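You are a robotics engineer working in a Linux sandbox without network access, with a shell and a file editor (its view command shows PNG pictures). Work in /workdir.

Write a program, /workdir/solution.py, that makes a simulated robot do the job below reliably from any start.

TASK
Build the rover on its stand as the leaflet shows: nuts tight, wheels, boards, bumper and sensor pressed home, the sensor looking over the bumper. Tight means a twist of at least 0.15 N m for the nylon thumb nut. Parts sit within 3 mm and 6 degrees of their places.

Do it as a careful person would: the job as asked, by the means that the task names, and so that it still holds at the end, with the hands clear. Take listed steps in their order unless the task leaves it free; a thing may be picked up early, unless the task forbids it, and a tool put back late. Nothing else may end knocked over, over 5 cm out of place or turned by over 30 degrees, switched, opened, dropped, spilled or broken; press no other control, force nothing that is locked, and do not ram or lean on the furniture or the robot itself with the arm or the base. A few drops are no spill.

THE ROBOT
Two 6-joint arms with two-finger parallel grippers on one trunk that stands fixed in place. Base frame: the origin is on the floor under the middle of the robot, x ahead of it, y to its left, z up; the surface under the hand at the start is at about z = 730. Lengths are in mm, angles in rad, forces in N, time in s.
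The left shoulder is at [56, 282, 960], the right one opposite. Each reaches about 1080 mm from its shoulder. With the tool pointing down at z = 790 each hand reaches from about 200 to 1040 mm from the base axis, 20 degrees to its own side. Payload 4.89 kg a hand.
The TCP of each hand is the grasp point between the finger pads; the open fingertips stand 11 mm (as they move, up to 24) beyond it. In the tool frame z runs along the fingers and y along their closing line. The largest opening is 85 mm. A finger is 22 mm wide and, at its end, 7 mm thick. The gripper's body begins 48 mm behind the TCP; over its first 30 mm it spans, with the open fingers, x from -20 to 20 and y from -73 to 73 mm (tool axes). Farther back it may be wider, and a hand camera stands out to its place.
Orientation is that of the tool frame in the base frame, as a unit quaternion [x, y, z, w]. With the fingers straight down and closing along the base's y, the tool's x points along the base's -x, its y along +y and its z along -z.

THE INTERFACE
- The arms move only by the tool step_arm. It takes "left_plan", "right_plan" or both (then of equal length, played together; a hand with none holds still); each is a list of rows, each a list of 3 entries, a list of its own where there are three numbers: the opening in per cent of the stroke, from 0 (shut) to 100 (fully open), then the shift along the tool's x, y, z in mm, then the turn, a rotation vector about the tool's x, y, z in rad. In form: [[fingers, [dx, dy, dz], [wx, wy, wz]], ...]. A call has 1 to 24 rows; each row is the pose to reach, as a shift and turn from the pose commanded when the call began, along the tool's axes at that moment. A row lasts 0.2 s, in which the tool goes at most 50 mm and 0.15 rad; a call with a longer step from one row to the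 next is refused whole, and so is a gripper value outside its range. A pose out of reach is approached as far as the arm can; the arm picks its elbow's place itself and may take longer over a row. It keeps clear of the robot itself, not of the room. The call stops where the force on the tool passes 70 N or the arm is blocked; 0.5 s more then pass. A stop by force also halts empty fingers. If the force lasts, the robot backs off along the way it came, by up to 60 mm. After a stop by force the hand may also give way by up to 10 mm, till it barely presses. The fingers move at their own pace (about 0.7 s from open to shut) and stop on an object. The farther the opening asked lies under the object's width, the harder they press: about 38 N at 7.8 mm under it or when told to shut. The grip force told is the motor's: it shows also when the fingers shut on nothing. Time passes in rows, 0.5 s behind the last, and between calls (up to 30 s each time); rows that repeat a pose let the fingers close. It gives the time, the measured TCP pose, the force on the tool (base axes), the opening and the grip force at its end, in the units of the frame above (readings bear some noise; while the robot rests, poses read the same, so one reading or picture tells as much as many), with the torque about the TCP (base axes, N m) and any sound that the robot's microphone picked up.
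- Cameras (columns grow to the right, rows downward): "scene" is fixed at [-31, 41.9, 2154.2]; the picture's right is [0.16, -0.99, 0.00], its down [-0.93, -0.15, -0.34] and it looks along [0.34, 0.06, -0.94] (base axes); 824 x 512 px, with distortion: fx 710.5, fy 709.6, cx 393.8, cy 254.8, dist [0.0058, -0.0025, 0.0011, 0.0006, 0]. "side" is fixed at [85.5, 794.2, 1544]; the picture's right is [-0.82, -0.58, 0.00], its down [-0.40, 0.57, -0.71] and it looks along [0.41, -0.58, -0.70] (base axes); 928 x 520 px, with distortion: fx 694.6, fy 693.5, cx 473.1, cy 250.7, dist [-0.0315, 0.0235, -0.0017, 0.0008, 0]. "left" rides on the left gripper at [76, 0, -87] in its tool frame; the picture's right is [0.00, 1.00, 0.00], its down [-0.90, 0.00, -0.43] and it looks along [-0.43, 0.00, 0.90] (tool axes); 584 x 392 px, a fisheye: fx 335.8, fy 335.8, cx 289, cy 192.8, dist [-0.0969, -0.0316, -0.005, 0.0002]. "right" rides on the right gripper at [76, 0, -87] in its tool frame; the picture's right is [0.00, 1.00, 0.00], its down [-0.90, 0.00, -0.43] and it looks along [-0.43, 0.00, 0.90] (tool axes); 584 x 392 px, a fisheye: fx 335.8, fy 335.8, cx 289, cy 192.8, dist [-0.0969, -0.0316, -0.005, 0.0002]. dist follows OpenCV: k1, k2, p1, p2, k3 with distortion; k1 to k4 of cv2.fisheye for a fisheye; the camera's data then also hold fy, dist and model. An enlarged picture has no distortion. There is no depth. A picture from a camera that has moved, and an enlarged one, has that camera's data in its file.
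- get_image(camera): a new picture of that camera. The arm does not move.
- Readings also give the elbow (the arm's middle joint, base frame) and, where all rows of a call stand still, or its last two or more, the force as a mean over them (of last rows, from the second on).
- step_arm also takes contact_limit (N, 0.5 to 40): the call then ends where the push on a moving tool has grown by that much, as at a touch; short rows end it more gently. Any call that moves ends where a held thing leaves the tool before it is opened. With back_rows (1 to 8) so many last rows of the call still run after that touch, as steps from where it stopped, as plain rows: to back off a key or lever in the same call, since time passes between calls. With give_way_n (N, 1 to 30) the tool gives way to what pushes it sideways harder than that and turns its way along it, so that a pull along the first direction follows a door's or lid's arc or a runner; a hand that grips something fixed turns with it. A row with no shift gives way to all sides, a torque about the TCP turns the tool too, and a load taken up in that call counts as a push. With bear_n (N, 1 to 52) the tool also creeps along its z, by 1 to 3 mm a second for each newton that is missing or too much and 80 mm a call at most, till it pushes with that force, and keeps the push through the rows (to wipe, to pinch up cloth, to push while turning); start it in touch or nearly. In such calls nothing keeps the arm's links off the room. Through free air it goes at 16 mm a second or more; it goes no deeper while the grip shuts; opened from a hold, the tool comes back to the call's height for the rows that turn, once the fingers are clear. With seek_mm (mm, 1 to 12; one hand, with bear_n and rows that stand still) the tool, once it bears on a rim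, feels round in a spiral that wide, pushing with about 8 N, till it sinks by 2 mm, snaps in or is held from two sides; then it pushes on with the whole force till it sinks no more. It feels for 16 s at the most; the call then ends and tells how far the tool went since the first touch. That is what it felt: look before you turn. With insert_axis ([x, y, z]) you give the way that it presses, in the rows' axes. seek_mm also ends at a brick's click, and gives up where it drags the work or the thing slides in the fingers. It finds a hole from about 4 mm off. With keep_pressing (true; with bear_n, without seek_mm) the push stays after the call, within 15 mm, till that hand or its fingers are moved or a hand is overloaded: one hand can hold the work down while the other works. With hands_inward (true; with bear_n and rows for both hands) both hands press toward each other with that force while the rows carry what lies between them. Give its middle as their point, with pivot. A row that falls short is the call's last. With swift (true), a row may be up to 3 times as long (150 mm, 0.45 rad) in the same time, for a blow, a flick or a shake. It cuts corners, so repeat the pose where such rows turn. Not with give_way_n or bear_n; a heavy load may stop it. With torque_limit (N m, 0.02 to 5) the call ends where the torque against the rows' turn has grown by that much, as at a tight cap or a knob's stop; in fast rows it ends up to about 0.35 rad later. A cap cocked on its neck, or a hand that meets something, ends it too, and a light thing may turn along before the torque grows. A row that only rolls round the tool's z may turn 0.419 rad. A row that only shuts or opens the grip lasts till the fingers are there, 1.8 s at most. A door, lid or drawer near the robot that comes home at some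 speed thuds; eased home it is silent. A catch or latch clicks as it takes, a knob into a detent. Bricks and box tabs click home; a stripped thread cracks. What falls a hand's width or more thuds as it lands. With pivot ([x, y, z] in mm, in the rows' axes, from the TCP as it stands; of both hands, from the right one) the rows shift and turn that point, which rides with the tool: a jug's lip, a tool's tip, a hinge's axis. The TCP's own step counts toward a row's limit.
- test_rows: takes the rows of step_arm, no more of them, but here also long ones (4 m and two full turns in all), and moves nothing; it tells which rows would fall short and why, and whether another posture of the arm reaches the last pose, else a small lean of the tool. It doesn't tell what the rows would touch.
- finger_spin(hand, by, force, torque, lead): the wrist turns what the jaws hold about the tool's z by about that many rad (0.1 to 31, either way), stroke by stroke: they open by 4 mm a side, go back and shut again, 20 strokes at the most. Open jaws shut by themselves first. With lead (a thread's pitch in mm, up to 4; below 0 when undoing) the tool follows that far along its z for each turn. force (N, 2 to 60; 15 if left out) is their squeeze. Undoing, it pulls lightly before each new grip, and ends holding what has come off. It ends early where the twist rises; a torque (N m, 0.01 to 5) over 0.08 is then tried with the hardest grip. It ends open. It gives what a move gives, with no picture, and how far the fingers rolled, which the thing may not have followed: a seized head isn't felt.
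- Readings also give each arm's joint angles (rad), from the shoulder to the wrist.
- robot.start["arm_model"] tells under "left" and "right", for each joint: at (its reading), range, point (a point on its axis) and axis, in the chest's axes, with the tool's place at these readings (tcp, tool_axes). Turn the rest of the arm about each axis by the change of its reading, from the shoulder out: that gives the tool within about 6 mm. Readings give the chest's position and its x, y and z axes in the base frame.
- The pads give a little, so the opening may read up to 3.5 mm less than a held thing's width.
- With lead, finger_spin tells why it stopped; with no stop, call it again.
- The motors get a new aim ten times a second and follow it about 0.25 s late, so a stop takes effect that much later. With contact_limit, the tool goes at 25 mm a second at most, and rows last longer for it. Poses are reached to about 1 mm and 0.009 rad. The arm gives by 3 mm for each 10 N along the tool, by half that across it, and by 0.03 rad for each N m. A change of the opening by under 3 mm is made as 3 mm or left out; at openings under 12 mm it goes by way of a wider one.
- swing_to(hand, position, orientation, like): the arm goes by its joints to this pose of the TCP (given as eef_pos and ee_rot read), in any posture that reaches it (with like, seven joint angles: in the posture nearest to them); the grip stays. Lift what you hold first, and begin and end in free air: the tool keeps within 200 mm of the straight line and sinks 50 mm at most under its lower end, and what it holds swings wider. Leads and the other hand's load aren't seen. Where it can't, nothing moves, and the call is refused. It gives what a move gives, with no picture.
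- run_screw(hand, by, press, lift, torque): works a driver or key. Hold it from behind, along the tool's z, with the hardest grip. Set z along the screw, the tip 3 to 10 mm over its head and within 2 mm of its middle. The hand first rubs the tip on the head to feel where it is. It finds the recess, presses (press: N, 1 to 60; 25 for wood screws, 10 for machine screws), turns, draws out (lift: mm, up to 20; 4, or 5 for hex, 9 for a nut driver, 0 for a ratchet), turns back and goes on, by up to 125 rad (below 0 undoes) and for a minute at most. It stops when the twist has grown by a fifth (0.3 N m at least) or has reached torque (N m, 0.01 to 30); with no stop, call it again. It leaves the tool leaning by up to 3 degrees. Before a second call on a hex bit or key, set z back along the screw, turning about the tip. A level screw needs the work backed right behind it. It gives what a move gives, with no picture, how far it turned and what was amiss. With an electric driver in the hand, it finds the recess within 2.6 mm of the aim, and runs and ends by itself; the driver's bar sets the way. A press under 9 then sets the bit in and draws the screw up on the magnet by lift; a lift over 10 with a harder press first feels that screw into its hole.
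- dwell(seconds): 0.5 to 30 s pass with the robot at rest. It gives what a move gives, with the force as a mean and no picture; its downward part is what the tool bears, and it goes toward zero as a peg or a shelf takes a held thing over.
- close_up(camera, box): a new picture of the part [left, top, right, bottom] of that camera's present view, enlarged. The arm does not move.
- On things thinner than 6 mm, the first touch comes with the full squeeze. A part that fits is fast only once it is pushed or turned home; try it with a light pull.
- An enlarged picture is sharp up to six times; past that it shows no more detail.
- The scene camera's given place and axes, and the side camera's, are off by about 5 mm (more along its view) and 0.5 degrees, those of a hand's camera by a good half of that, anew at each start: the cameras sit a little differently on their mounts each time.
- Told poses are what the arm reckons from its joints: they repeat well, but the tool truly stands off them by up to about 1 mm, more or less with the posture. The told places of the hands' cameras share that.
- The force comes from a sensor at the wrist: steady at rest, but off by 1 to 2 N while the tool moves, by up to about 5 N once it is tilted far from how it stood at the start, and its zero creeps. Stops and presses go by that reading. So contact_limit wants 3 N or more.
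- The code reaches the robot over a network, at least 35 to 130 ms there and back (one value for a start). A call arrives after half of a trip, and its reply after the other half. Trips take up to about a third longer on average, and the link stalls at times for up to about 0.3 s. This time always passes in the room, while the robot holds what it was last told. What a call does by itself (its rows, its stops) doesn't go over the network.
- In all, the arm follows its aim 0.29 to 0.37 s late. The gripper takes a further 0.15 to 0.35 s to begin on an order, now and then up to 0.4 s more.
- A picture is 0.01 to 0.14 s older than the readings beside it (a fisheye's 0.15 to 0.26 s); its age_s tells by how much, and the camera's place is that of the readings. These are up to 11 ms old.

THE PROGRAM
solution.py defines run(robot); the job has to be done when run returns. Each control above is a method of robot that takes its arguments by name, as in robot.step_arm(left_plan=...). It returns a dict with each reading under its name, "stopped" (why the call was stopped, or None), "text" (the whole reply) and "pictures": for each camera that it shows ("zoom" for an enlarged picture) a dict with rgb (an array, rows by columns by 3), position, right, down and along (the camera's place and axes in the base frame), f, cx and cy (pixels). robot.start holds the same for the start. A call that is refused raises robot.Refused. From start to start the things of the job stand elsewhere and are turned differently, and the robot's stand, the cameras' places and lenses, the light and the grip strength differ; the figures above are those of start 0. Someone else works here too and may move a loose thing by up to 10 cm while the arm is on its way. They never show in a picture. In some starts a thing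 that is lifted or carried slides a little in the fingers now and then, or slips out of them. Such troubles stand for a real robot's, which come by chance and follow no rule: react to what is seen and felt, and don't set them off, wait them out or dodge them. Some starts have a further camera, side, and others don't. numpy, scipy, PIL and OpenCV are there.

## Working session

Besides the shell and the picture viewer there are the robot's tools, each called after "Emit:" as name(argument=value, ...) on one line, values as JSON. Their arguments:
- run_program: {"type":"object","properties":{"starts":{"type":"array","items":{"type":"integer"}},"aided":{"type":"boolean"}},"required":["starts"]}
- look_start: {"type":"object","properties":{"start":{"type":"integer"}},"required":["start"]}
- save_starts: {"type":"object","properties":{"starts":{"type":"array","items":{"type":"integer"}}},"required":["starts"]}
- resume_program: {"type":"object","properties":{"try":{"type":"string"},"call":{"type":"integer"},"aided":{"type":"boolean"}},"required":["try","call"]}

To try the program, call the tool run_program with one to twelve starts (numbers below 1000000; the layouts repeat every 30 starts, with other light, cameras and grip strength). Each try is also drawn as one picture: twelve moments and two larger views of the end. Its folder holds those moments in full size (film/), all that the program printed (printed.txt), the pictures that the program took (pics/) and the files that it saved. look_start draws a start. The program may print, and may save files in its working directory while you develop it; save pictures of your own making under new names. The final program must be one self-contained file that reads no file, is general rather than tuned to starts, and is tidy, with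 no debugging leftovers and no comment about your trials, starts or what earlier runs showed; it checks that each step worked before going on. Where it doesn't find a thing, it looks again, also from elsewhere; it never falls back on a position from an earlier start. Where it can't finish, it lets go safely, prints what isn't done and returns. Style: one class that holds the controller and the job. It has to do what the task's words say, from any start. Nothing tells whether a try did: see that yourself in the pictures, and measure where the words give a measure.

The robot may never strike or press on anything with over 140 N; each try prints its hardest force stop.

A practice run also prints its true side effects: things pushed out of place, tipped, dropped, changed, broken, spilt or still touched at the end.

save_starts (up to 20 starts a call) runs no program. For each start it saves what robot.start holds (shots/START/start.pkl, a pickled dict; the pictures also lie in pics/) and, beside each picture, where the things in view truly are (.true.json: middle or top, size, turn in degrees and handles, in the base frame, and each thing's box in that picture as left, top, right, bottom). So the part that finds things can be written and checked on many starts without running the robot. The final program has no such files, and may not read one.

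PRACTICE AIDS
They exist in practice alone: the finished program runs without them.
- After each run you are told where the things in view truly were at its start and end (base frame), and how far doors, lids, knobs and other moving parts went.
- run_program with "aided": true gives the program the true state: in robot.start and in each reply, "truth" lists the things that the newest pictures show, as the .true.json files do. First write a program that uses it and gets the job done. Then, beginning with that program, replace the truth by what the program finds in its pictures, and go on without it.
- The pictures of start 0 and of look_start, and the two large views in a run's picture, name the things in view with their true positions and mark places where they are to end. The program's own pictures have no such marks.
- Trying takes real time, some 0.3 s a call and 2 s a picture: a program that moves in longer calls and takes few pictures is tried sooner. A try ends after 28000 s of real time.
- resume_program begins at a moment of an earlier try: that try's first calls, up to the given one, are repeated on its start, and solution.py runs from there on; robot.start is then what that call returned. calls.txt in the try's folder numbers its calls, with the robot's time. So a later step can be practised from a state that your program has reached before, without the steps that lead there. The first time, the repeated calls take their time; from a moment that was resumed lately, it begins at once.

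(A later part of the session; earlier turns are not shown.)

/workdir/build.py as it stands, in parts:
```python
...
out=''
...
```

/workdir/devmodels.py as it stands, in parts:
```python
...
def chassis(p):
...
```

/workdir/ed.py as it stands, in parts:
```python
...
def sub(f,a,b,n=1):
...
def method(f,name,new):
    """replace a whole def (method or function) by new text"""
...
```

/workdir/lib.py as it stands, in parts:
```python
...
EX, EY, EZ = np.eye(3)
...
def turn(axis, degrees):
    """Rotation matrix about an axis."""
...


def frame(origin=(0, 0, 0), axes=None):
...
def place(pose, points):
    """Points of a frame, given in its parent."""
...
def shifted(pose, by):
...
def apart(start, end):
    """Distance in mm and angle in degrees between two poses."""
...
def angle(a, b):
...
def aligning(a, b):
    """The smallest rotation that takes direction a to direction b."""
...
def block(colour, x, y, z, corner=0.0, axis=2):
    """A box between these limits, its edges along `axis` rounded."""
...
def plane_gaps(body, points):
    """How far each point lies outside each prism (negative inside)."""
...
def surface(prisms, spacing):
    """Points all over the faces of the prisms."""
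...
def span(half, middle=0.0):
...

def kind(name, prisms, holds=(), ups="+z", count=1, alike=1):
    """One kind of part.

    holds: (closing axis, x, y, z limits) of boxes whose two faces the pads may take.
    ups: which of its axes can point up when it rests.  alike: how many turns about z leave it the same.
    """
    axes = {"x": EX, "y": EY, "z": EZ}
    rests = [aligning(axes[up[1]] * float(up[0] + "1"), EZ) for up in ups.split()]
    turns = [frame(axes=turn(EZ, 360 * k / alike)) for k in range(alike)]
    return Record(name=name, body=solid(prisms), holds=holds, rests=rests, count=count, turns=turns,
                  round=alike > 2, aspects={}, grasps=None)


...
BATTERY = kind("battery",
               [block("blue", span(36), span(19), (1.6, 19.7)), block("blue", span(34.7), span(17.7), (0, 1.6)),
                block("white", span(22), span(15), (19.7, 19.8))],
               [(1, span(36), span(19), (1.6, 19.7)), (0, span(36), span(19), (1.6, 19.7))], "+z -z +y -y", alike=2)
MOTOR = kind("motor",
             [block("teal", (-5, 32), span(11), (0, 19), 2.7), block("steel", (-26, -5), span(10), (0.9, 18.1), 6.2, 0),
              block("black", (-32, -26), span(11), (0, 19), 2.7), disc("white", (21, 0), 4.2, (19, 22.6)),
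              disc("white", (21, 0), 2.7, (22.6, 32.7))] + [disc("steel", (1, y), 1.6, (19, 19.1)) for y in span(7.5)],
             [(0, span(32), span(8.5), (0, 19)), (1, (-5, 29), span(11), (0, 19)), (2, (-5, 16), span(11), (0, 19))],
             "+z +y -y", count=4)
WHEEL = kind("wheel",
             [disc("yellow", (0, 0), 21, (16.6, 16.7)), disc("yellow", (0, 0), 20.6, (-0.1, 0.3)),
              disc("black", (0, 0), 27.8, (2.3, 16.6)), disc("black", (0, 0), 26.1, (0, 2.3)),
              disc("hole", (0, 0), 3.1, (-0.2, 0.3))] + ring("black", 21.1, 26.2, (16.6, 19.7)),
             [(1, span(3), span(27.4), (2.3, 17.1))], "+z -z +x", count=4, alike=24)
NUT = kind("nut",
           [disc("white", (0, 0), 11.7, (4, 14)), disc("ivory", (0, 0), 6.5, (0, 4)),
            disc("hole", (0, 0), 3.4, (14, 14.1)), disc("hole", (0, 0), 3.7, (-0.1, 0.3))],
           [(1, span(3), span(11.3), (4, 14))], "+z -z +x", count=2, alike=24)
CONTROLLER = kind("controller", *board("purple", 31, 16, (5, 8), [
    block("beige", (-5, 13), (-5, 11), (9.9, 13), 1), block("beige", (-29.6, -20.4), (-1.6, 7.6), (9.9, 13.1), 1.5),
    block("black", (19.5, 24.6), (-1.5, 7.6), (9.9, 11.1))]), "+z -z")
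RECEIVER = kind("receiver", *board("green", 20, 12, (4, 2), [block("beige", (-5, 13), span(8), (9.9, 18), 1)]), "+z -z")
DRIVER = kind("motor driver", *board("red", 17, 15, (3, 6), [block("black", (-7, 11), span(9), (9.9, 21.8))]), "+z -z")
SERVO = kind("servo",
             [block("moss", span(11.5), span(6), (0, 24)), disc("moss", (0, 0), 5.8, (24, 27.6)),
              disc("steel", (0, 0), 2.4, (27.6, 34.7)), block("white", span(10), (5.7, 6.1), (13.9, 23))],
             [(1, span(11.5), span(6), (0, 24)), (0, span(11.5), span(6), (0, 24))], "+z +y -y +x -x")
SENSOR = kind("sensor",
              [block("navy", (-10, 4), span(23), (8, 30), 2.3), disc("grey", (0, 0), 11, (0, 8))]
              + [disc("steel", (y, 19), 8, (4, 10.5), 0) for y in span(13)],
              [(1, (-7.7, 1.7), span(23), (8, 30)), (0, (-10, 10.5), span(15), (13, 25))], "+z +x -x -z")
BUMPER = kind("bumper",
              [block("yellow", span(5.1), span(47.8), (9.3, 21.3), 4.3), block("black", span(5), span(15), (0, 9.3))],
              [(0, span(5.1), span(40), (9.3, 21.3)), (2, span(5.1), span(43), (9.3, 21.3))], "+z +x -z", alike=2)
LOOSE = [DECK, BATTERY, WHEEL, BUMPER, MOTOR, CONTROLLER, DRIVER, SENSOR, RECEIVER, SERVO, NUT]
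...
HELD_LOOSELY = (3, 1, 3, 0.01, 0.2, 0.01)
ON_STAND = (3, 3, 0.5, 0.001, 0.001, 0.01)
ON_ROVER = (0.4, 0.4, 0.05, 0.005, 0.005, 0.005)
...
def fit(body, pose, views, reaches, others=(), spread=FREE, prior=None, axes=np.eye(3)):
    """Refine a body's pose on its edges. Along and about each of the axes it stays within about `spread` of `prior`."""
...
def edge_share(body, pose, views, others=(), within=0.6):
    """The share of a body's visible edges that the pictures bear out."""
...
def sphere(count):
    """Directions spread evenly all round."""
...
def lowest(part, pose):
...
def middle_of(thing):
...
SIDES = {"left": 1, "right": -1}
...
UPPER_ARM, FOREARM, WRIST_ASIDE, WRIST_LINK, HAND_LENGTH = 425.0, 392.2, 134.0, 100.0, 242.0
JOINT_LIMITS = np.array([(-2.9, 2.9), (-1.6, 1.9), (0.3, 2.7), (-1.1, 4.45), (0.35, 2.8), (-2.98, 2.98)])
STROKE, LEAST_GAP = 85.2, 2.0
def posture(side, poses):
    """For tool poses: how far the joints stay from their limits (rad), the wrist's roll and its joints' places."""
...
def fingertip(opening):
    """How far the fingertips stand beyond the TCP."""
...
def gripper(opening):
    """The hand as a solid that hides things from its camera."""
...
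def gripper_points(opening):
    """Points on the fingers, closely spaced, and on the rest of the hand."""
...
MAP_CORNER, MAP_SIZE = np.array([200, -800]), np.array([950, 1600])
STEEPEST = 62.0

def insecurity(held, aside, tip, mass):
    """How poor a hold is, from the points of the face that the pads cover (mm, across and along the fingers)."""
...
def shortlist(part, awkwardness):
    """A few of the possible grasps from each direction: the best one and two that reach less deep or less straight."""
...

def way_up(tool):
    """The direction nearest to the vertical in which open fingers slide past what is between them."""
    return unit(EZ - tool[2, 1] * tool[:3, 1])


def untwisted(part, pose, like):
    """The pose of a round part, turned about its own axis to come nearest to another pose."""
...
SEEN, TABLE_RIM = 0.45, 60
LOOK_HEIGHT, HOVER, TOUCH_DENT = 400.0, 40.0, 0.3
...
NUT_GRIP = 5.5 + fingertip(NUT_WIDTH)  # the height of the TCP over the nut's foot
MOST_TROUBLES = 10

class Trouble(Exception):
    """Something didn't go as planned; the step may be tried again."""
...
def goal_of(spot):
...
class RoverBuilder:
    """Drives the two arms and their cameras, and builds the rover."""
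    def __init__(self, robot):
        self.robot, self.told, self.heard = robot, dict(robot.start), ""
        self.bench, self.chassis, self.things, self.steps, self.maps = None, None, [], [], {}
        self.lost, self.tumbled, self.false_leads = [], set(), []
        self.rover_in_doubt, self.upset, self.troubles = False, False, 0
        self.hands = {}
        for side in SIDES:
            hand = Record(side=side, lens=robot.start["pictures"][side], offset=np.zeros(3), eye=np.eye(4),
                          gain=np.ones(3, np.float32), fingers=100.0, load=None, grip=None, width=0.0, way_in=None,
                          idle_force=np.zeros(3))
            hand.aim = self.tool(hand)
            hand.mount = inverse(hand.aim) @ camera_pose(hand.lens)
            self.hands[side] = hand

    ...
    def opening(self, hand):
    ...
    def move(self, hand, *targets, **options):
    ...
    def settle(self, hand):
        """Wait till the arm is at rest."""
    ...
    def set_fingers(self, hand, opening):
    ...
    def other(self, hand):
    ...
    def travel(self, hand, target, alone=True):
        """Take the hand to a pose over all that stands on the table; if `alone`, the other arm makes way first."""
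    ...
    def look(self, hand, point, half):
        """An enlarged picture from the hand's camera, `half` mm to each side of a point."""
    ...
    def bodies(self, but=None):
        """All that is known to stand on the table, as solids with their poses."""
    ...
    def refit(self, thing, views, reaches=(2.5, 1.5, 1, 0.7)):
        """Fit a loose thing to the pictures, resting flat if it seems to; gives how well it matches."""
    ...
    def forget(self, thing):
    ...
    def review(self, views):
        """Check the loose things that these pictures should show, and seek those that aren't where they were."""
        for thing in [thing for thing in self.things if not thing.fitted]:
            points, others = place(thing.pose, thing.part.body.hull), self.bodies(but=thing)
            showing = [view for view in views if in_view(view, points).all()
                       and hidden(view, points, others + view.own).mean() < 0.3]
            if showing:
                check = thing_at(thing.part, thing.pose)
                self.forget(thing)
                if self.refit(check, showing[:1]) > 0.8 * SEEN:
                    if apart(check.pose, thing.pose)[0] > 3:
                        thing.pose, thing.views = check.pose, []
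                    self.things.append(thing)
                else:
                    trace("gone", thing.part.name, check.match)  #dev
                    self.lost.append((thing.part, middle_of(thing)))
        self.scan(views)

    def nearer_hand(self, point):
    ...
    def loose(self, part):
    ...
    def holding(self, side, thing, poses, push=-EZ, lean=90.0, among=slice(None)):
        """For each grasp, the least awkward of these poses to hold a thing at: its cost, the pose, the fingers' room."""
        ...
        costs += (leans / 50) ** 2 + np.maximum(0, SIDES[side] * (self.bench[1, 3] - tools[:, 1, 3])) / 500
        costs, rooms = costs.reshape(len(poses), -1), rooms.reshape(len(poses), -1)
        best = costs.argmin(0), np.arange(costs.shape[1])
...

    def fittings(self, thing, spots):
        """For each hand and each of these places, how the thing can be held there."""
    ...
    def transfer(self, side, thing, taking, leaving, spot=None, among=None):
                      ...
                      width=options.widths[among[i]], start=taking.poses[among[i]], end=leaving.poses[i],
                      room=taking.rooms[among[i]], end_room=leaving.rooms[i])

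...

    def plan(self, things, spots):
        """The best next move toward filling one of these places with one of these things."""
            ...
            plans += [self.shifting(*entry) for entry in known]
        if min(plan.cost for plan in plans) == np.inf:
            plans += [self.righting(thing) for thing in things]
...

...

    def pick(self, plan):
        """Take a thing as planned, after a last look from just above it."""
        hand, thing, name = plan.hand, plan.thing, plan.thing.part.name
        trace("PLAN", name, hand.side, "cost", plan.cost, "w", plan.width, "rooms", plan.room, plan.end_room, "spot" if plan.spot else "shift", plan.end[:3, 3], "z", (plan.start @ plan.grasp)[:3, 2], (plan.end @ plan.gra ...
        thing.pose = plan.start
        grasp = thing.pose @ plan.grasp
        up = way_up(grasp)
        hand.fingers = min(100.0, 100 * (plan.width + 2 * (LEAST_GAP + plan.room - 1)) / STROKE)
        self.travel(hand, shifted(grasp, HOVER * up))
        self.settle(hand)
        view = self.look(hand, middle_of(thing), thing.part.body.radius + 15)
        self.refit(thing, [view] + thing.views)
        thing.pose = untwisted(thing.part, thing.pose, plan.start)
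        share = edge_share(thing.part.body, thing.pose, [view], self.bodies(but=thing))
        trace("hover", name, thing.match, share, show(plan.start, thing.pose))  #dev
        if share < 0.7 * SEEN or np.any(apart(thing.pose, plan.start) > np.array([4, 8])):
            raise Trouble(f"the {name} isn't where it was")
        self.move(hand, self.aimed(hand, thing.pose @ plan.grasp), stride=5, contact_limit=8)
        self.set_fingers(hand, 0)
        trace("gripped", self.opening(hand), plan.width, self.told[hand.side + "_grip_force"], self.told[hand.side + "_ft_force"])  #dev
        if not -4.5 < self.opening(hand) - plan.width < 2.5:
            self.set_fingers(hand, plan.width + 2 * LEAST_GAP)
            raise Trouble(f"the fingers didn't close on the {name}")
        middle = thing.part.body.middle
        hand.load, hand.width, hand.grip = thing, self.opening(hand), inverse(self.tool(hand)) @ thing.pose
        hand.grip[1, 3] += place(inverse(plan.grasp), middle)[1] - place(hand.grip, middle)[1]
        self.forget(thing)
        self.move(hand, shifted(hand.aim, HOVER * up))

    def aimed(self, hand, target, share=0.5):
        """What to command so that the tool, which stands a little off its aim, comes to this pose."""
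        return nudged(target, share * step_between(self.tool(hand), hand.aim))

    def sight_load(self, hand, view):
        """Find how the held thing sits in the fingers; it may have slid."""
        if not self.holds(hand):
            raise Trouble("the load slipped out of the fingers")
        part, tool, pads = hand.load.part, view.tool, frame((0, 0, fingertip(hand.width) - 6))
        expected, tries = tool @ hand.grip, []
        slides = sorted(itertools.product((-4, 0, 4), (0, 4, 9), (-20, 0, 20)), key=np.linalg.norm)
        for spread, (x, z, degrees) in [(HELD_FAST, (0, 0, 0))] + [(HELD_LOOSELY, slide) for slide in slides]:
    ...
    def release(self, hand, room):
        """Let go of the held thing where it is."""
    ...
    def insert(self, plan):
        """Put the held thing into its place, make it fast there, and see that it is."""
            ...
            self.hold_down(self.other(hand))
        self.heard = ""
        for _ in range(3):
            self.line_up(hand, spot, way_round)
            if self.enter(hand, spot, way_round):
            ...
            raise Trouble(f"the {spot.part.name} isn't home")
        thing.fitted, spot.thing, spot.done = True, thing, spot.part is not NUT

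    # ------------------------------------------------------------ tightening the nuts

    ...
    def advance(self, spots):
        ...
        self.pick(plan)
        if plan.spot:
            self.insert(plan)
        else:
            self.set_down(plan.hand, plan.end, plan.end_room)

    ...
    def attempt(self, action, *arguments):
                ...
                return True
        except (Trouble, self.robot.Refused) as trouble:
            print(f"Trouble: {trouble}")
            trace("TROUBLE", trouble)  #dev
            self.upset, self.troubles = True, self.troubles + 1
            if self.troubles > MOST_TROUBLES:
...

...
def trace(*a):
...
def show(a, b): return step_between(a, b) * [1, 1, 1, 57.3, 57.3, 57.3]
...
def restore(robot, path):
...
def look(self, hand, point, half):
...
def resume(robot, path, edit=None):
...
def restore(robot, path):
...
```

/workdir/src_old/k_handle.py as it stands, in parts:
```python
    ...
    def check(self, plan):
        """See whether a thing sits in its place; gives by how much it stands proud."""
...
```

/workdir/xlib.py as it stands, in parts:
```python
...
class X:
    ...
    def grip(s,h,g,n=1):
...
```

```bash
cd /workdir && grep -B2 -A2 "STOP None \[1[6-9]" runs/019_start21/trace.txt | cut -c1-160 | head -14; grep -E "^\[(59[0-9]|6[0-4][0-9]) " runs/019_start22/trace.txt | cut -c1-220 | tail -22; python3 sv.py 019_start22 622-630c 3 500
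```

```text
[390 782] pressed 18  2.90 [ -4.8 -16.5   1.1]
[391 784] pressed 23 snap 6.30 [ -5.2 -20.6   2.3]
[395 790] STOP None [18.8   0.16]
[396 792] CHECKPOINT move cpu 155 wall 756
[400 807] PLAN wheel right cost 1.49 w 54.80 rooms 4.00 4.00 spot [ 754.38 -175.46  784.74] z [ 0.25  0.43 -0.87] [-0.13  0.87 -0.48] tip [1.8  0.   6.59]
--
[423 857] pressed 18  2.90 [ -0.3 -17.    1.7]
[424 859] pressed 23 snap 3.80 [  1.8 -21.4   1.5]
[428 865] STOP None [19.    0.36]
[429 867] CHECKPOINT move cpu 162 wall 868
[433 879] PLAN wheel left cost 1.90 w 54.80 rooms 4.00 4.00 spot [626.72 -56.31 784.92] z [ 0.43 -0.25 -0.87] [ 0.12 -0.87 -0.48] tip [1.8  0.   6.59]
--
[456 930] pressed 23  6.10 [-8.8 21.7  2.2]
[457 932] pressed 28 snap 9.80 [-9.1 25.6  2.3]
[590 1501] in 6.88 [ 0.3  -0.59 -6.88 -0.32 -0.   -0.13] [-0.6  1.2 -1.3]
[591 1503] sought 7 2.18 [ 0.   -0.59 -2.18 -0.5   0.24  0.31] [-2.7 -0.1  6.9]
[592 1506] pressed 18 snap 2.30 [-5.1 -2.3 18.2]
[595 1510] CHECKPOINT move cpu 193 wall 1697
[599 1521] PLAN motor driver right cost 0.53 w 30.00 rooms 4.00 4.00 spot [687.29  18.55 799.33] z [ 0.25  0.08 -0.97] [ 0.26  0.01 -0.97] tip [1.32 0.   4.13]
[602 1526] hover motor driver 0.81 0.95 [ 0.22 -0.31 -0.   -0.    0.   -0.45]
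[604 1531] gripped 30.00 30.00 32.90 [-0.3, -0.6, 0.2]
[608 1540] INJECTED motor driver [689.19  17.54 839.55] from rover [-42.28 -17.28  67.16]
[608 1540] TROUBLE injected drop of the motor driver
[608 1540] CHECKPOINT move cpu 196 wall 1731
[611 1544] CHECKPOINT move cpu 196 wall 1735
[621 1566] found motor driver 0.67 [682.99  -4.27 811.74] up [-0.02  0.56  0.83]
[621 1566] CHECKPOINT move cpu 205 wall 1766
[630 1582] reconsider motor driver [0.7  0.25 0.4  0.66 0.7  0.42 0.39 0.46 0.63] [189. -23.  46. 175. 189.  57.  42.  70. 160.] [ 1.22 -0.62  1.25 -1.05 -6.58 -3.81] tilt 36.22
[630 1582] CHECKPOINT move cpu 208 wall 1782
[639 1597] reconsider motor driver [0.7  0.2  0.41 0.58 0.69 0.34 0.31 0.3  0.43] [193. -49.  51. 133. 187.  20.   5.   2.  57.] [-0.02  0.11  0.13 -0.12 -0.1  -0.01] tilt 36.17
[639 1597] TROUBLE there is no way to hold the motor driver
[639 1597] CHECKPOINT move cpu 214 wall 1798
[642 1605] CHECKPOINT move cpu 214 wall 1801
```

View /workdir/v/a.png

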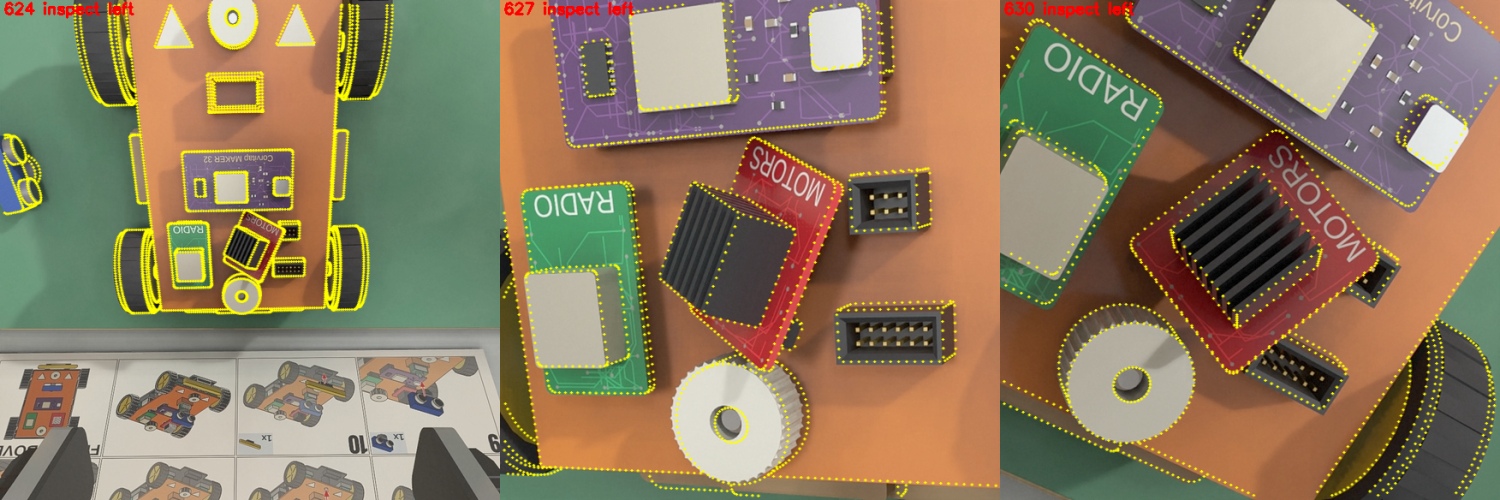

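```bash
cd /workdir && cat > e1.py <<'E'
from ed import *
# spare holds
method('b','board','''
def board(name, colour, half_x, half_y, pins, parts):
    """A circuit board on two plugs. It is held by its edges or, failing that, by its largest part or a plug."""
    plugs = [block("black", span(2.55, s * (half_x - 5.5)), span(1.27 * n + 0.2), (0, 8.2))
             for s, n in zip((-1, 1), pins)]
    holds = [(1, span(half_x - 2), span(half_y), (8.2, 9.9)), (0, span(half_x), span(half_y - 2), (8.2, 9.9))]
    spares = [(axis, *zip(rings.min((0, 1)), rings.max((0, 1)))) for _, rings in parts[:1] + plugs for axis in (0, 1)]
    prisms = [block(colour, span(half_x), span(half_y), (8.2, 9.9), 1.7)] + parts + plugs
    return kind(name, prisms, holds, "+z -z", spares=spares)
''')
sub('b','count=1, alike=1):','count=1, alike=1, spares=()):')
sub('b','whose two faces the pads may take.\n','whose two faces the pads may take; spares: a second choice.\n')
sub('b','holds=holds, rests=rests, count=count, turns=turns,\n                  round','holds=holds, spares=spares, rests=rests, count=count,\n                  turns=turns, round')
sub('b','kind("controller", *board("purple"','board("controller", "purple"')
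sub('b','(9.9, 11.1))]), "+z -z")','(9.9, 11.1))])')
sub('b','kind("receiver", *board("green", 20, 12, (4, 2), [block("beige", (-5, 13), span(8), (9.9, 18), 1)]), "+z -z")','board("receiver", "green", 20, 12, (4, 2), [block("beige", (-5, 13), span(8), (9.9, 18), 1)])')
sub('b','kind("motor driver", *board("red", 17, 15, (3, 6), [block("black", (-7, 11), span(9), (9.9, 21.8))]), "+z -z")','board("motor driver", "red", 17, 15, (3, 6), [block("black", (-7, 11), span(9), (9.9, 21.8))])')
method('f','grasps','''
def grasps_at(part, axis, *limits):
    """The ways to hold a part by one of its holds: tool poses in its frame, width, how insecure, from which side."""
    low, high = np.array(limits).T
    middle, width, y = (low + high) / 2, high[axis] - low[axis], np.eye(3)[axis]
    grid = [[0] if i == axis else np.linspace(-half, half, int(2 * half) + 1) for i, half in enumerate(high - middle)]
    grid, skin = np.array(list(itertools.product(*grid))), surface(part.body.prisms, 2) - middle
    for degrees in range(0, 360, 15):
        z = turn(y, degrees) @ np.roll(y, 1)
        axes = np.column_stack([np.cross(y, z), y, z])
        face, mass, body = grid @ axes[:, ::2], (part.body.middle - middle) @ axes[:, ::2], skin @ axes
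        for aside in (0, -5, 5, -10, 10, -16, 16, -22, 22)[:1 if part is WHEEL else 3 if part is NUT else None]:
            off = np.abs(body[:, 0] - aside)
            under = face[np.abs(face[:, 0] - aside) < 10]
            if len(under) < 20:
                continue
            deepest = min(body[(off < 12.5) & (np.abs(body[:, 1]) > width / 2 + 1), 2].min(initial=np.inf) - 1,
                          body[off < 22, 2].min() + 36, under[:, 1].max() + 8)
            for tip in np.arange(under[:, 1].min() + 2.5, deepest, 1.5):
                held = under[under[:, 1] < tip - 0.4]
                if len(held) > 15:
                    tool = frame(middle + axes @ [aside, 0, tip - fingertip(width)], axes)
                    cost = insecurity(held, aside, tip, mass) + width / 150
                    yield tool, width, cost, degrees
                    yield tool @ frame(axes=turn(EZ, 180)), width, cost, degrees + 1


def grasps(part):
    """All fair ways to hold a kind of part; those of one `way` come from the same side."""
    if part.grasps is None:
        found, fair = [list(grasps_at(part, *hold)) for hold in [*part.holds, *part.spares]], []
        best = min(cost for options in found[:len(part.holds)] for _, _, cost, _ in options)
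        for i, options in enumerate(found):
            least, leeway, extra = best, 3.5 if part is BUMPER else 1.5, 0
            if i >= len(part.holds):
                least, leeway, extra = min((cost for _, _, cost, _ in options), default=0), 1.0, SPARE_HOLD
            fair += [(tool, width, cost - least + extra, 360 * i + way)
                     for tool, width, cost, way in options if cost < least + leeway]
        tools, widths, costs, ways = map(np.array, zip(*fair))
        part.grasps = Record(tools=tools, widths=widths, costs=costs, ways=ways)
    return part.grasps
''')
sub('f','STEEPEST = 62.0','STEEPEST, SPARE_HOLD = 62.0, 2.5\nMEETING_POINT, STAND_OFF = np.array([600.0, 0.0, 1020.0]), 120.0')
sub('f','''def way_up(tool):''','''def clear_of(tool, width, other, other_width):
    """Whether a hand can draw back from a grasp, its fingers opened, while the other hand has its own."""
    fingers, palm = gripper_points(round(width))
    points = place(inverse(other) @ tool, np.vstack([fingers[::2], palm]))
    back = tool[:3, 2] @ other[:3, :3]
    return all(plane_gaps(gripper(round(other_width)), points - by * back).min() > 1.5 for by in (0, 10, 25, 50, 90))


def meeting(holds):
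    """The handiest pose in mid-air for a thing that each hand has by its grasp; None if there is none."""
    poses = np.array([frame(MEETING_POINT, aligning(EZ, up) @ turn(EZ, a)) for up in sphere(100) for a in range(0, 360, 20)])
    ease = np.full(len(poses), np.inf)
    for (side, grasp), back in itertools.product(holds.items(), (0, STAND_OFF)):
        tools = poses @ grasp @ frame(-back * EZ)
        ease = np.min([ease, posture(side, tools).margin, -SIDES[side] * tools[:, 1, 2] - 0.3, 0.6 - tools[:, 2, 2]], 0)
    return poses[ease.argmax()] if ease.max() > 0.15 else None


def way_up(tool):''')
sub('e','(0.3, 2.7)','(0.3, 2.62)')
# failures
sub('g','self.lost, self.tumbled, self.false_leads = [], set(), []','self.lost, self.tumbled, self.false_leads, self.failures = [], set(), [], []')
sub('j','''        costs, rooms = costs.reshape(len(poses), -1)''','''        for failed in [tool for tried, tool in self.failures if tried == side]:
            costs += 1.5 * ((np.linalg.norm(tools[:, :3, 3] - failed[:3, 3], axis=1) < 25)
                            & (np.sum(tools[:, :3, :3] * failed[:3, :3], (1, 2)) > 1 + 2 * np.cos(np.radians(20))))
        costs, rooms = costs.reshape(len(poses), -1)''')
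sub('j','''room=taking.rooms[among[i]], end_room=leaving.rooms[i])''','''room=taking.rooms[among[i]], end_room=leaving.rooms[i], then=None)''')
sub('j','''    def plan(self, things, spots):''','''    def handing(self, thing, takings, fittings):
        """The best way to take a thing with one hand and to pass it, in the air, to the hand that puts it in."""
        part, options, pairs = thing.part, grasps(thing.part), []
        for side, spot, fitting in fittings:
            taking = takings[self.other(self.hands[side]).side]
            pairs += [(options.costs[i] + taking.costs[i] + options.costs[j] + fitting.costs[j], i, j, side, spot, fitting)
                      for i in shortlist(part, taking.costs) for j in shortlist(part, fitting.costs)]
        for cost, i, j, side, spot, fitting in sorted(pairs, key=lambda pair: pair[0])[:4000]:
            taker, giver = self.hands[side], self.other(self.hands[side])
            for same in part.turns[::6 if part.round else 1]:
                first, second = (options.tools[i], options.widths[i]), (same @ options.tools[j], options.widths[j])
                if angle(first[0][:3, 2], second[0][:3, 2]) < 65 or not (clear_of(*first, *second) and clear_of(*second, *first)):
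                    continue
                between = meeting({giver.side: first[0], taker.side: second[0]})
                if between is not None:
                    then = Record(hand=taker, thing=thing, spot=spot, grasp=second[0], width=second[1], start=between,
                                  end=fitting.poses[j] @ inverse(same), end_room=fitting.rooms[j])
                    return Record(cost=cost + HANDING_OVER, hand=giver, thing=thing, spot=None, grasp=first[0], width=first[1],
                                  start=takings[giver.side].poses[i], room=takings[giver.side].rooms[i], then=then, end=between, end_room=1)
        return Record(cost=np.inf)

    def plan(self, things, spots):''')
sub('j','''        if min(plan.cost for plan in plans) == np.inf:''','''        if min(plan.cost for plan in plans) > HANDING_OVER + 1:
            plans += [self.handing(*entry) for entry in known]
        if min(plan.cost for plan in plans) == np.inf:''')
sub('g','MOST_TROUBLES = 10','MOST_TROUBLES, HANDING_OVER = 14, 8.0')
sub('i','''                    self.lost.append((thing.part, middle_of(thing)))
''','''                    self.lost.append((thing.part, middle_of(thing)))
                    self.false_leads.append(self.lost[-1])
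''')
method('k','pick','''
    def pick(self, plan):
        """Take a thing as planned, after a last look from just above it."""
        hand, thing, name = plan.hand, plan.thing, plan.thing.part.name
        trace("PLAN", name, hand.side, "cost", plan.cost, "w", plan.width, "rooms", plan.room, plan.end_room, "spot" if plan.spot else "pass" if plan.then else "shift", plan.end[:3, 3], "z", (plan.start @ plan.grasp)[:3, 2], (plan.end @ plan.grasp)[:3, 2], "tip", place(plan.grasp, (0, 0, fingertip(plan.width))))  #dev
        thing.pose = plan.start
        grasp = thing.pose @ plan.grasp
        up = way_up(grasp)
        hand.fingers = min(100.0, 100 * (plan.width + 2 * (LEAST_GAP + plan.room - 1)) / STROKE)
        self.failures.append((hand.side, grasp))
        self.travel(hand, shifted(grasp, HOVER * up))
        self.settle(hand)
        hand.idle_force = np.array(self.told[hand.side + "_ft_force"])
        view = self.look(hand, middle_of(thing), thing.part.body.radius + 15)
        self.refit(thing, [view] + thing.views)
        thing.pose = untwisted(thing.part, thing.pose, plan.start)
        share = edge_share(thing.part.body, thing.pose, [view], self.bodies(but=thing))
        trace("hover", name, thing.match, share, show(plan.start, thing.pose))  #dev
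        if share < 0.7 * SEEN or np.any(apart(thing.pose, plan.start) > np.array([4, 8])):
            raise Trouble(f"the {name} isn't where it was")
        self.take(plan)
        self.failures.pop()
        self.forget(thing)
        if lowest(thing.part, thing.pose) > self.chassis.pose[2, 3] - 3 and thing.part is not BATTERY:
            self.try_weight(plan, up)
        self.move(hand, shifted(hand.aim, HOVER * up))

    def take(self, plan):
        """Go in round a thing and close the fingers on it."""
        hand, thing, middle = plan.hand, plan.thing, plan.thing.part.body.middle
        self.move(hand, self.aimed(hand, thing.pose @ plan.grasp), stride=5, contact_limit=8)
        if apart(self.tool(hand), thing.pose @ plan.grasp)[0] > 4:
            raise Trouble(f"the arm doesn't reach the {thing.part.name}")
        self.set_fingers(hand, 0)
        trace("gripped", self.opening(hand), plan.width, self.told[hand.side + "_grip_force"], self.told[hand.side + "_ft_force"])  #dev
        if not -4.5 < self.opening(hand) - plan.width < 2.5:
            self.set_fingers(hand, max(plan.width, self.opening(hand)) + 2 * LEAST_GAP)
            raise Trouble(f"the fingers didn't close on the {thing.part.name}")
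        hand.load, hand.width, hand.grip = thing, self.opening(hand), inverse(self.tool(hand)) @ thing.pose
        hand.grip[1, 3] += place(inverse(plan.grasp), middle)[1] - place(hand.grip, middle)[1]

    def try_weight(self, plan, up):
        """Lift a thing a little off the rover; if the rover comes with it, it is fast in a place and stays there."""
        hand, thing, start = plan.hand, plan.thing, plan.hand.aim
        self.move(hand, shifted(start, 6 * up))
        self.settle(hand)
        trace("weight", hand.idle_force - self.told[hand.side + "_ft_force"])  #dev
        if hand.idle_force[2] - self.told[hand.side + "_ft_force"][2] > 1.8:
            self.move(hand, start)
            self.release(hand, plan.room)
            for spot in itertools.chain(*self.steps):
                if spot.part is thing.part and not spot.thing and spot.host.thing and apart(goal_of(spot), thing.pose)[0] < 9:
                    thing.fitted, spot.thing, spot.done = True, thing, spot.part is not NUT
            raise Trouble(f"the {thing.part.name} is fast on the rover")

    def hand_over(self, giver, plan):
        """Pass the held thing to the other hand, in mid-air."""
        taker, thing, body = plan.hand, plan.thing, plan.thing.part.body
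        self.travel(giver, plan.start @ inverse(giver.grip))
        self.settle(giver)
        self.sight_load(giver, self.look(giver, place(self.tool(giver) @ giver.grip, body.middle), body.radius + 15))
        thing.pose = self.tool(giver) @ giver.grip
        held, wanted = (inverse(giver.grip), giver.width), (plan.grasp, plan.width)
        if apart(thing.pose, plan.start)[0] > 25 or not clear_of(*wanted, *held, 0):
            raise Trouble(f"the {thing.part.name} can't be handed over as it is held")
        taker.fingers = min(100.0, 100 * (plan.width + 2 * LEAST_GAP + 1) / STROKE)
        self.travel(taker, thing.pose @ plan.grasp @ frame(-STAND_OFF * EZ), alone=False)
        try:
            self.move(taker, thing.pose @ plan.grasp @ frame(-HOVER * EZ))
            self.settle(taker)
            view = self.look(taker, middle_of(thing), body.radius + 15)
            pose = fit(body, thing.pose, [view], (3, 2, 1.5, 1, 0.7), spread=HANDED)
            trace("offered", edge_share(body, pose, [view]), show(thing.pose, pose))  #dev
            if not self.holds(giver):
                raise Trouble(f"the {thing.part.name} slipped out of the fingers")
            thing.pose = untwisted(thing.part, pose, thing.pose)
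            self.take(plan)
            giver.load = None
            self.set_fingers(giver, giver.width + 2 * LEAST_GAP + 1)
        finally:
            empty = giver if taker.load else taker
            self.move(empty, empty.aim @ frame(-20 * EZ), empty.aim @ frame(-STAND_OFF * EZ))
''')
sub('f','def clear_of(tool, width, other, other_width):','def clear_of(tool, width, other, other_width, margin=1.5):')
sub('f','.min() > 1.5 for by','.min() > margin for by')
sub('c','ON_STAND = ','HANDED = (1, 1, 1, 0.01, 0.01, 0.01)\nON_STAND = ')
sub('l','''        if plan.spot:
            self.insert(plan)
''','''        if plan.then:
            self.hand_over(plan.hand, plan.then)
            self.insert(plan.then)
        elif plan.spot:
            self.insert(plan)
''')
sub('k','''        self.heard = ""
        for _ in range(3):''','''        self.heard = ""
        self.failures.append((hand.side, plan.end @ plan.grasp))
        for _ in range(3):''')
sub('k','''        thing.fitted, spot.thing, spot.done = True, thing, spot.part is not NUT

''','''        self.failures.pop()
        thing.fitted, spot.thing, spot.done = True, thing, spot.part is not NUT

''')
sub('l','except (Trouble, self.robot.Refused) as','except (Trouble, self.robot.Refused, ValueError, IndexError) as')
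sub('l','''            trace("TROUBLE", trouble)  #dev
''','''            trace("TROUBLE", trouble, "" if isinstance(trouble, Trouble) else traceback.format_exc())  #dev
''')
E
python3 e1.py; python3 build.py lib; cat > t9.py <<'E'
exec(open('/workdir/lib.py').read())
import glob
for p in LOOSE:
    t=time.time(); print(p.name, len(grasps(p).costs), round(time.time()-t,1))
def showplan(p):
    if not np.isfinite(p.cost): print('inf'); return
    print(p.hand.side,'cost',round(p.cost,2),'w',p.width,'rooms',p.room,p.end_room,'spot' if p.spot else 'pass' if p.then else 'shift',p.end[:3,3],'z',(p.start@p.grasp)[:3,2],(p.end@p.grasp)[:3,2],'tip',place(p.grasp,(0,0,fingertip(p.width))))
    if p.then: q=p.then; print('   then',q.hand.side,q.width,'z',(q.start@q.grasp)[:3,2],(q.end@q.grasp)[:3,2],'tip',place(q.grasp,(0,0,fingertip(q.width))))
for ck,part in (('019_start22/ck/0630',DRIVER),('019_start21/ck/1408',BUMPER),('019_start21/ck/0873',RECEIVER),('019_start21/ck/1016',DRIVER),('019_start23/ck/0188',MOTOR),('019_start21/ck/1247',SERVO),('019_start21/ck/1330',SENSOR)):
    b=restore(None,f'/workdir/runs/{ck}.pkl')
    spots=[s for s in itertools.chain(*b.steps) if s.part is part and not s.thing]
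    t=time.time(); print(ck,part.name); showplan(b.plan(b.loose(part),spots)); print('   ',round(time.time()-t,1),'s')
E
python3 t9.py
```

```text
2271 lines
deck 208 0.1
battery 9500 0.4
wheel 436 0.0
bumper 7002 0.2
motor 7710 0.4
controller 4846 0.2
motor driver 4884 0.2
sensor 5298 0.3
receiver 3636 0.2
servo 7812 0.4
nut 1344 0.1
019_start22/ck/0630 motor driver
left cost 3.07 w 18.0 rooms 4.0 4.0 spot [687.29  18.55 799.33] z [ 0.23  0.29 -0.93] [ 0.   -0.26 -0.97] tip [ 2.   -0.11 15.44]
    0.7 s
019_start21/ck/1408 bumper
left cost 13.87 w 12.0 rooms 4.0 1 pass [ 600.    0. 1020.] z [ 0.25 -0.43 -0.87] [ 0.25 -0.75 -0.61] tip [ -1.05 -26.01  15.3 ]
   then right 10.2 z [-0.26  0.56 -0.79] [-0. -0. -1.] tip [ 0.  22.  18.8]
    5.9 s
019_start21/ck/0873 receiver
right cost 9.17 w 40.0 rooms 4.0 1 pass [ 600.    0. 1020.] z [ 0.09  0.24 -0.97] [ 0.55  0.54 -0.63] tip [ 0.   -1.32 13.97]
   then left 24.0 z [-0.49 -0.79  0.37] [ 0.26 -0.02 -0.97] tip [1.32 0.   4.13]
    2.9 s
019_start21/ck/1016 motor driver
right cost 10.98 w 34.0 rooms 2.0 1 pass [ 600.    0. 1020.] z [ 0.06  0.69 -0.72] [-0.04  0.73 -0.68] tip [0.   3.   4.05]
   then left 30.0 z [ 0.47 -0.59 -0.66] [ 0.26 -0.02 -0.97] tip [1.32 0.   4.13]
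    2.2 s
019_start23/ck/0188 motor
left cost 3.29 w 64.0 rooms 4.0 4.0 shift [467.82 366.16 752.27] z [-0.43  0.26 -0.87] [-0.43  0.75 -0.5 ] tip [ 0.   -0.26  9.05]
    17.4 s
019_start21/ck/1247 servo
right cost 9.82 w 23.0 rooms 2.0 1 pass [ 600.    0. 1020.] z [ 0.    0.11 -0.99] [ 0.56  0.67 -0.48] tip [0.   1.46 7.07]
   then left 12.0 z [-0.43 -0.75 -0.51] [-0. -0. -1.] tip [-0.   0.  15.5]
    5.5 s
019_start21/ck/1330 sensor
right cost 4.18 w 46.0 rooms 4.0 4.0 shift [568.   103.   752.57] z [-0.  0. -1.] [ 0.  0. -1.] tip [-8.3  0.  19. ]
    6.6 s
```

```bash
cd /workdir && cat > x5.py <<'E'
_plan = RoverBuilder.plan
def plan(self, things, spots):
    thing = things[0]
    takings = {side: self.holding(side, thing, thing.pose @ thing.part.turns) for side in SIDES}
    p = self.handing(thing, takings, self.fittings(thing, spots))
    return p if np.isfinite(p.cost) else _plan(self, things, spots)
RoverBuilder.plan = plan
def edit(b):
    b.steps = b.steps[:4] + [b.steps[i] for i in (5, 8, 10)]
def run(robot): resume(robot, '019_start20/ck/0432.pkl', edit)
E
python3 build.py x5.py
```

```text
2283 lines
```

Emit:
resume_program(try="019_start20", call=432)

```text
start 20: the program ran to its end; ended at 1163 s after 123 calls; force stops 0; side effects: none; picture: runs/022_start20/film.png
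truly, at the start (base frame, mm): battery pack middle [639.0, -153.0, 751.0], turned 113.0 degrees; gear motor middle [589.0, 218.0, 757.0], turned -89.0 degrees; gear motor middle [531.0, 313.0, 754.0], turned -121.0 degrees; gear motor middle [892.0, 307.0, 752.0], turned 119.0 degrees; gear motor middle [629.0, 358.0, 757.0], turned 41.0 degrees; top deck middle [758.0, 190.0, 749.0], turned -92.0 degrees; head servo middle [764.0, 87.0, 758.0], turned 96.0 degrees; rover wheel middle [596.0, -260.0, 751.0], turned -179.0 degrees; rover wheel middle [623.0, -332.0, 751.0], turned -90.0 degrees; rover wheel middle [903.0, -337.0, 740.0], turned 22.0 degrees; rover wheel middle [815.0, -259.0, 751.0], turned 177.0 degrees; nylon thumb nut middle [767.0, 408.0, 741.0], turned 9.0 degrees; nylon thumb nut middle [576.0, 113.0, 748.0], turned 132.0 degrees; drive controller middle [806.0, -335.0, 748.0], turned -90.0 degrees; motor driver board middle [779.0, -125.0, 752.0], turned 179.0 degrees; remote receiver middle [710.0, -294.0, 750.0], turned 73.0 degrees
truly, at the end (base frame, mm): gear motor middle [784.0, -68.0, 785.0], turned 180.0 degrees; gear motor middle [698.0, -67.0, 785.0], turned 0.0 degrees; top deck middle [741.0, -15.0, 805.0], turned -90.0 degrees; head servo middle [701.0, -15.0, 817.0], turned -90.0 degrees; rover wheel middle [678.0, 54.0, 785.0], turned 0.0 degrees; rover wheel middle [677.0, -84.0, 785.0], turned 180.0 degrees; rover wheel middle [806.0, 54.0, 785.0], turned 0.0 degrees; rover wheel middle [805.0, -84.0, 785.0], turned 0.0 degrees; nylon thumb nut middle [767.0, 408.0, 741.0], turned 9.0 degrees; nylon thumb nut middle [576.0, 113.0, 748.0], turned 132.0 degrees; drive controller middle [745.0, -15.0, 806.0], turned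 -90.0 degrees; motor driver board middle [644.0, -193.0, 752.0], turned 29.0 degrees; remote receiver middle [710.0, -294.0, 750.0], turned 73.0 degrees; distance sensor middle [705.0, -232.0, 756.0], turned -164.0 degrees; front bumper middle [645.0, -15.0, 785.0], turned -90.0 degrees
The rover is built.
```

```bash
cd /workdir/runs/022_start20; cut -c1-210 trace.txt | grep -v -E "rover|last|host" | head -70; cat printed.txt | tail -5
```

```text
[432 912] CHECKPOINT survey cpu 2 wall 0
[436 922] gone receiver 0.16
[436 922] PLAN controller right cost 0.34 w 32.00 rooms 4.00 4.00 spot [745.19 -14.59 800.4 ] z [ 0. -0. -1.] [-0.  0. -1.] tip [0.  0.  2.9]
[439 929] hover controller 0.80 0.88 [ 0.34 -0.44 -0.    0.    0.    0.23]
[441 934] gripped 32.00 32.00 32.80 [-0.2, 0.7, 1.4]
[446 941] load 0.93 0 2 [ 0.15 -0.21  0.06 -0.02  0.04  0.04]
[446 941] off [  0.22   0.1  -28.8    0.1    0.14   0.  ]
[449 945] load 0.93 0 2 [-0.14 -0.06  0.03 -0.02  0.04 -0.02]
[449 945] off [ -0.13  -0.06 -13.59   0.06   0.16  -0.04]
[451 950] in 1.59 [-0.23 -0.16 -1.59 -0.18 -0.57 -0.04] [-0.2 -0.4  0.3]
[452 952] pressed 18  0.40 [-5.2 -2.4 18.6]
[453 955] pressed 23 snap 1.10 [-6.  -2.9 22.4]
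[456 960] STOP None [5.83 0.  ]
[456 960] CHECKPOINT move cpu 7 wall 42
[459 965] found receiver 0.63 [ 710.17 -292.97  750.17] up [ 0. -0.  1.]
[459 965] CHECKPOINT move cpu 8 wall 46
[469 984] reconsider servo [0.71 0.36 0.59 0.59 0.71 0.59 0.71] [130. -22.  91.  91. 130.  91. 130.] [ 0.26  0.59  0.03  0.02  0.02 -0.48] tilt 0.00
[469 984] PLAN servo left cost 0.29 w 12.00 rooms 4.00 4.00 spot [701.55 -14.57 799.28] z [ 0.  0. -1.] [-0.  0. -1.] tip [-0.   0.  15.5]
[472 994] hover servo 0.72 0.81 [ 0.13 -0.06  0.    0.    0.   -0.13]
[474 999] gripped 12.00 12.00 32.60 [-0.5, -0.2, 0.4]
[480 1010] load 0.79 0 2 [-2.74  0.23 -0.16  0.06 -0.01 -0.17]
[480 1010] off [  0.44  -1.65 -34.56   0.3    0.18   0.19]
[483 1014] load 0.89 0 2 [-0.05  0.03  0.01  0.07 -0.02 -0.2 ]
[483 1014] off [  0.75   0.2  -18.26  -0.13  -0.    -0.45]
[485 1020] in 0.56 [-0.15  0.2  -0.56 -0.13 -0.    0.03] [-1.1  0.3  4.1]
[486 1022] pressed 8  0.10 [-1.8  0.7  8.2]
[491 1028] check servo [0.99 0.93 0.92] [ 0.04  0.04  0.01 -0.    0.   -0.02]
[491 1028] CHECKPOINT move cpu 18 wall 107
[500 1045] reconsider bumper [0.76 0.31 0.76 0.76 0.76] [239.   9. 238. 239. 239.] [ 1.53  0.06 -0.21  2.5  -4.57 -0.19] tilt 0.00
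[500 1045] PLAN bumper left cost 13.63 w 10.20 rooms 4.00 1 pass [ 600.    0. 1020.] z [ 0.    0.87 -0.5 ] [ 0.38 -0.65 -0.66] tip [  0.   -13.35  11.46]
[503 1055] hover bumper 0.79 0.89 [ 0.1   0.18 -0.    0.    0.    0.06]
[505 1061] gripped 10.00 10.20 32.30 [-2.8, -2.8, 0.5]
[510 1072] load 0.93 1 2 [-0.14  0.04 -0.15  0.14 -1.95 -0.1 ]
[514 1079] offered 0.95 [-0.65  2.02  0.21 -0.86  0.1  -0.55]
[516 1084] gripped 10.00 10.20 32.60 [2.6, -0.3, 3.0]
[525 1104] load 0.97 0 2 [ 0.1  -0.08  0.07  0.    0.1   0.04]
[525 1104] off [  0.27   0.1  -28.11  -0.31   0.2    0.24]
[528 1108] load 0.96 0 2 [ 0.28 -0.07  0.08  0.    0.11  0.07]
[528 1108] off [ -0.31  -0.03 -13.45   0.04   0.78  -0.05]
[530 1113] in 1.65 [-0.31 -0.03 -1.65  0.21 -0.35  0.02] [0.1 0.1 0.5]
[531 1115] pressed 3  0.30 [-0.3 -0.3  3.2]
[536 1120] check bumper [0.88 0.99 0.99] [ 0.91  0.03  2.26 -0.37  0.1   0.25]
[542 1132] poke [ 0.29 -0.52 -2.93  0.06  0.46 -0.23]
[543 1134] pressed 28 snap 1.60 [-3.2 -3.9 28.3]
[546 1138] CHECKPOINT move cpu 32 wall 204
[552 1156] STOP None [5.48 0.86]
The rover is built.
```

```bash
cd /workdir && python3 sv.py 022_start20 436,459,510,514 2 584
```

```text
(no output)
```

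View /workdir/v/a.png

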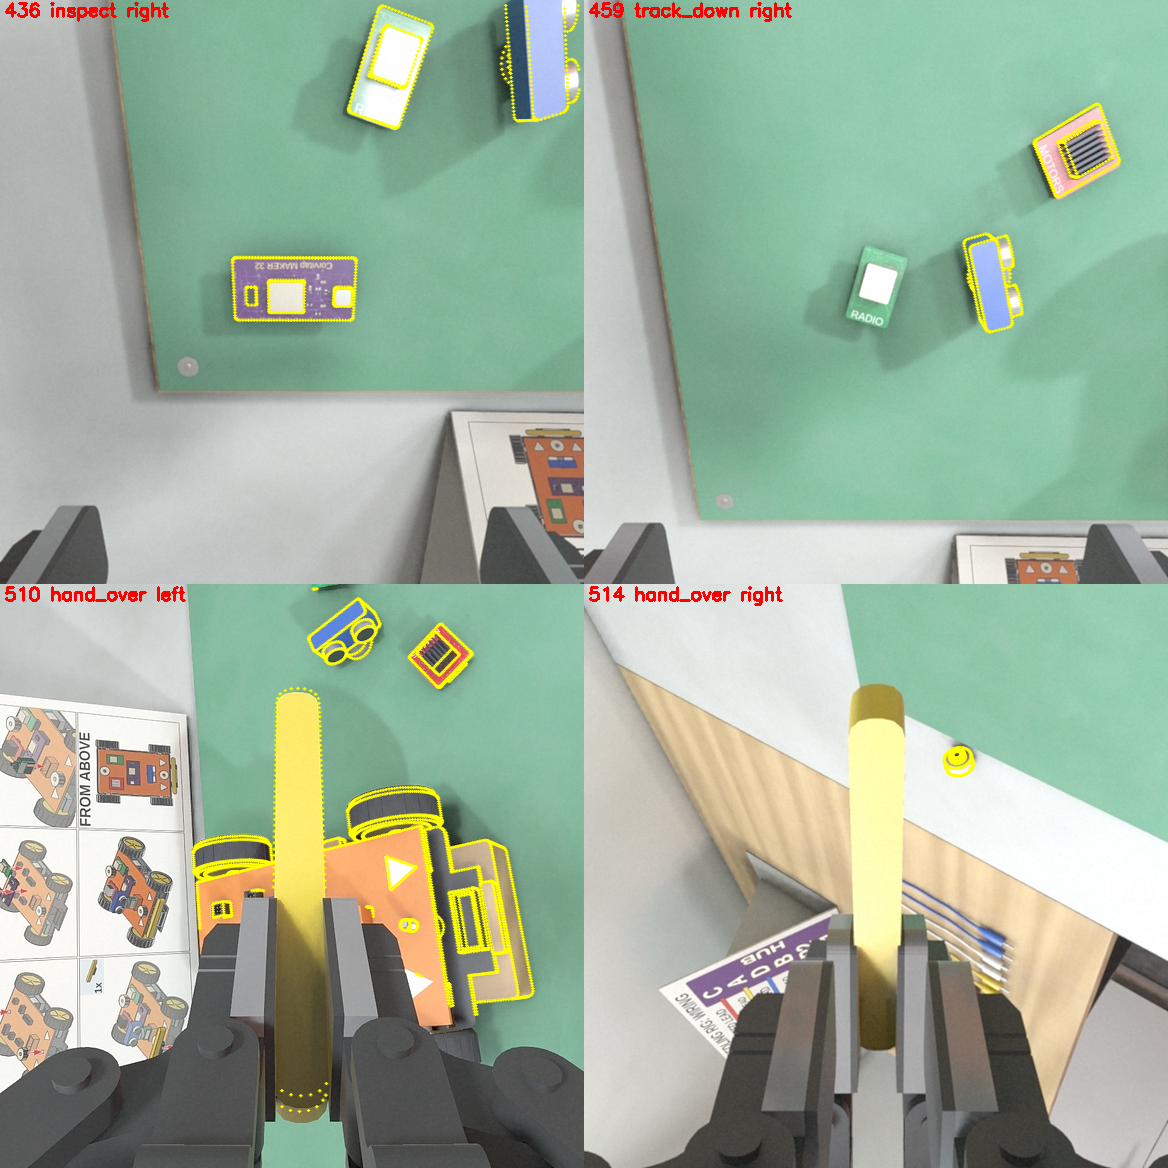

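```bash
cd /workdir && cat > e1.py <<'E'
from ed import *
sub('i','''                if self.refit(check, showing[:1]) > 0.8 * SEEN:
''','''                if (self.refit(check, showing[:1]) > 0.8 * SEEN
                        or thing.match > 0.55 and edge_share(thing.part.body, check.pose, showing[:1], others) > 0.65):
''')
E
python3 e1.py; python3 build.py xdrop.py
```

```text
2305 lines
```

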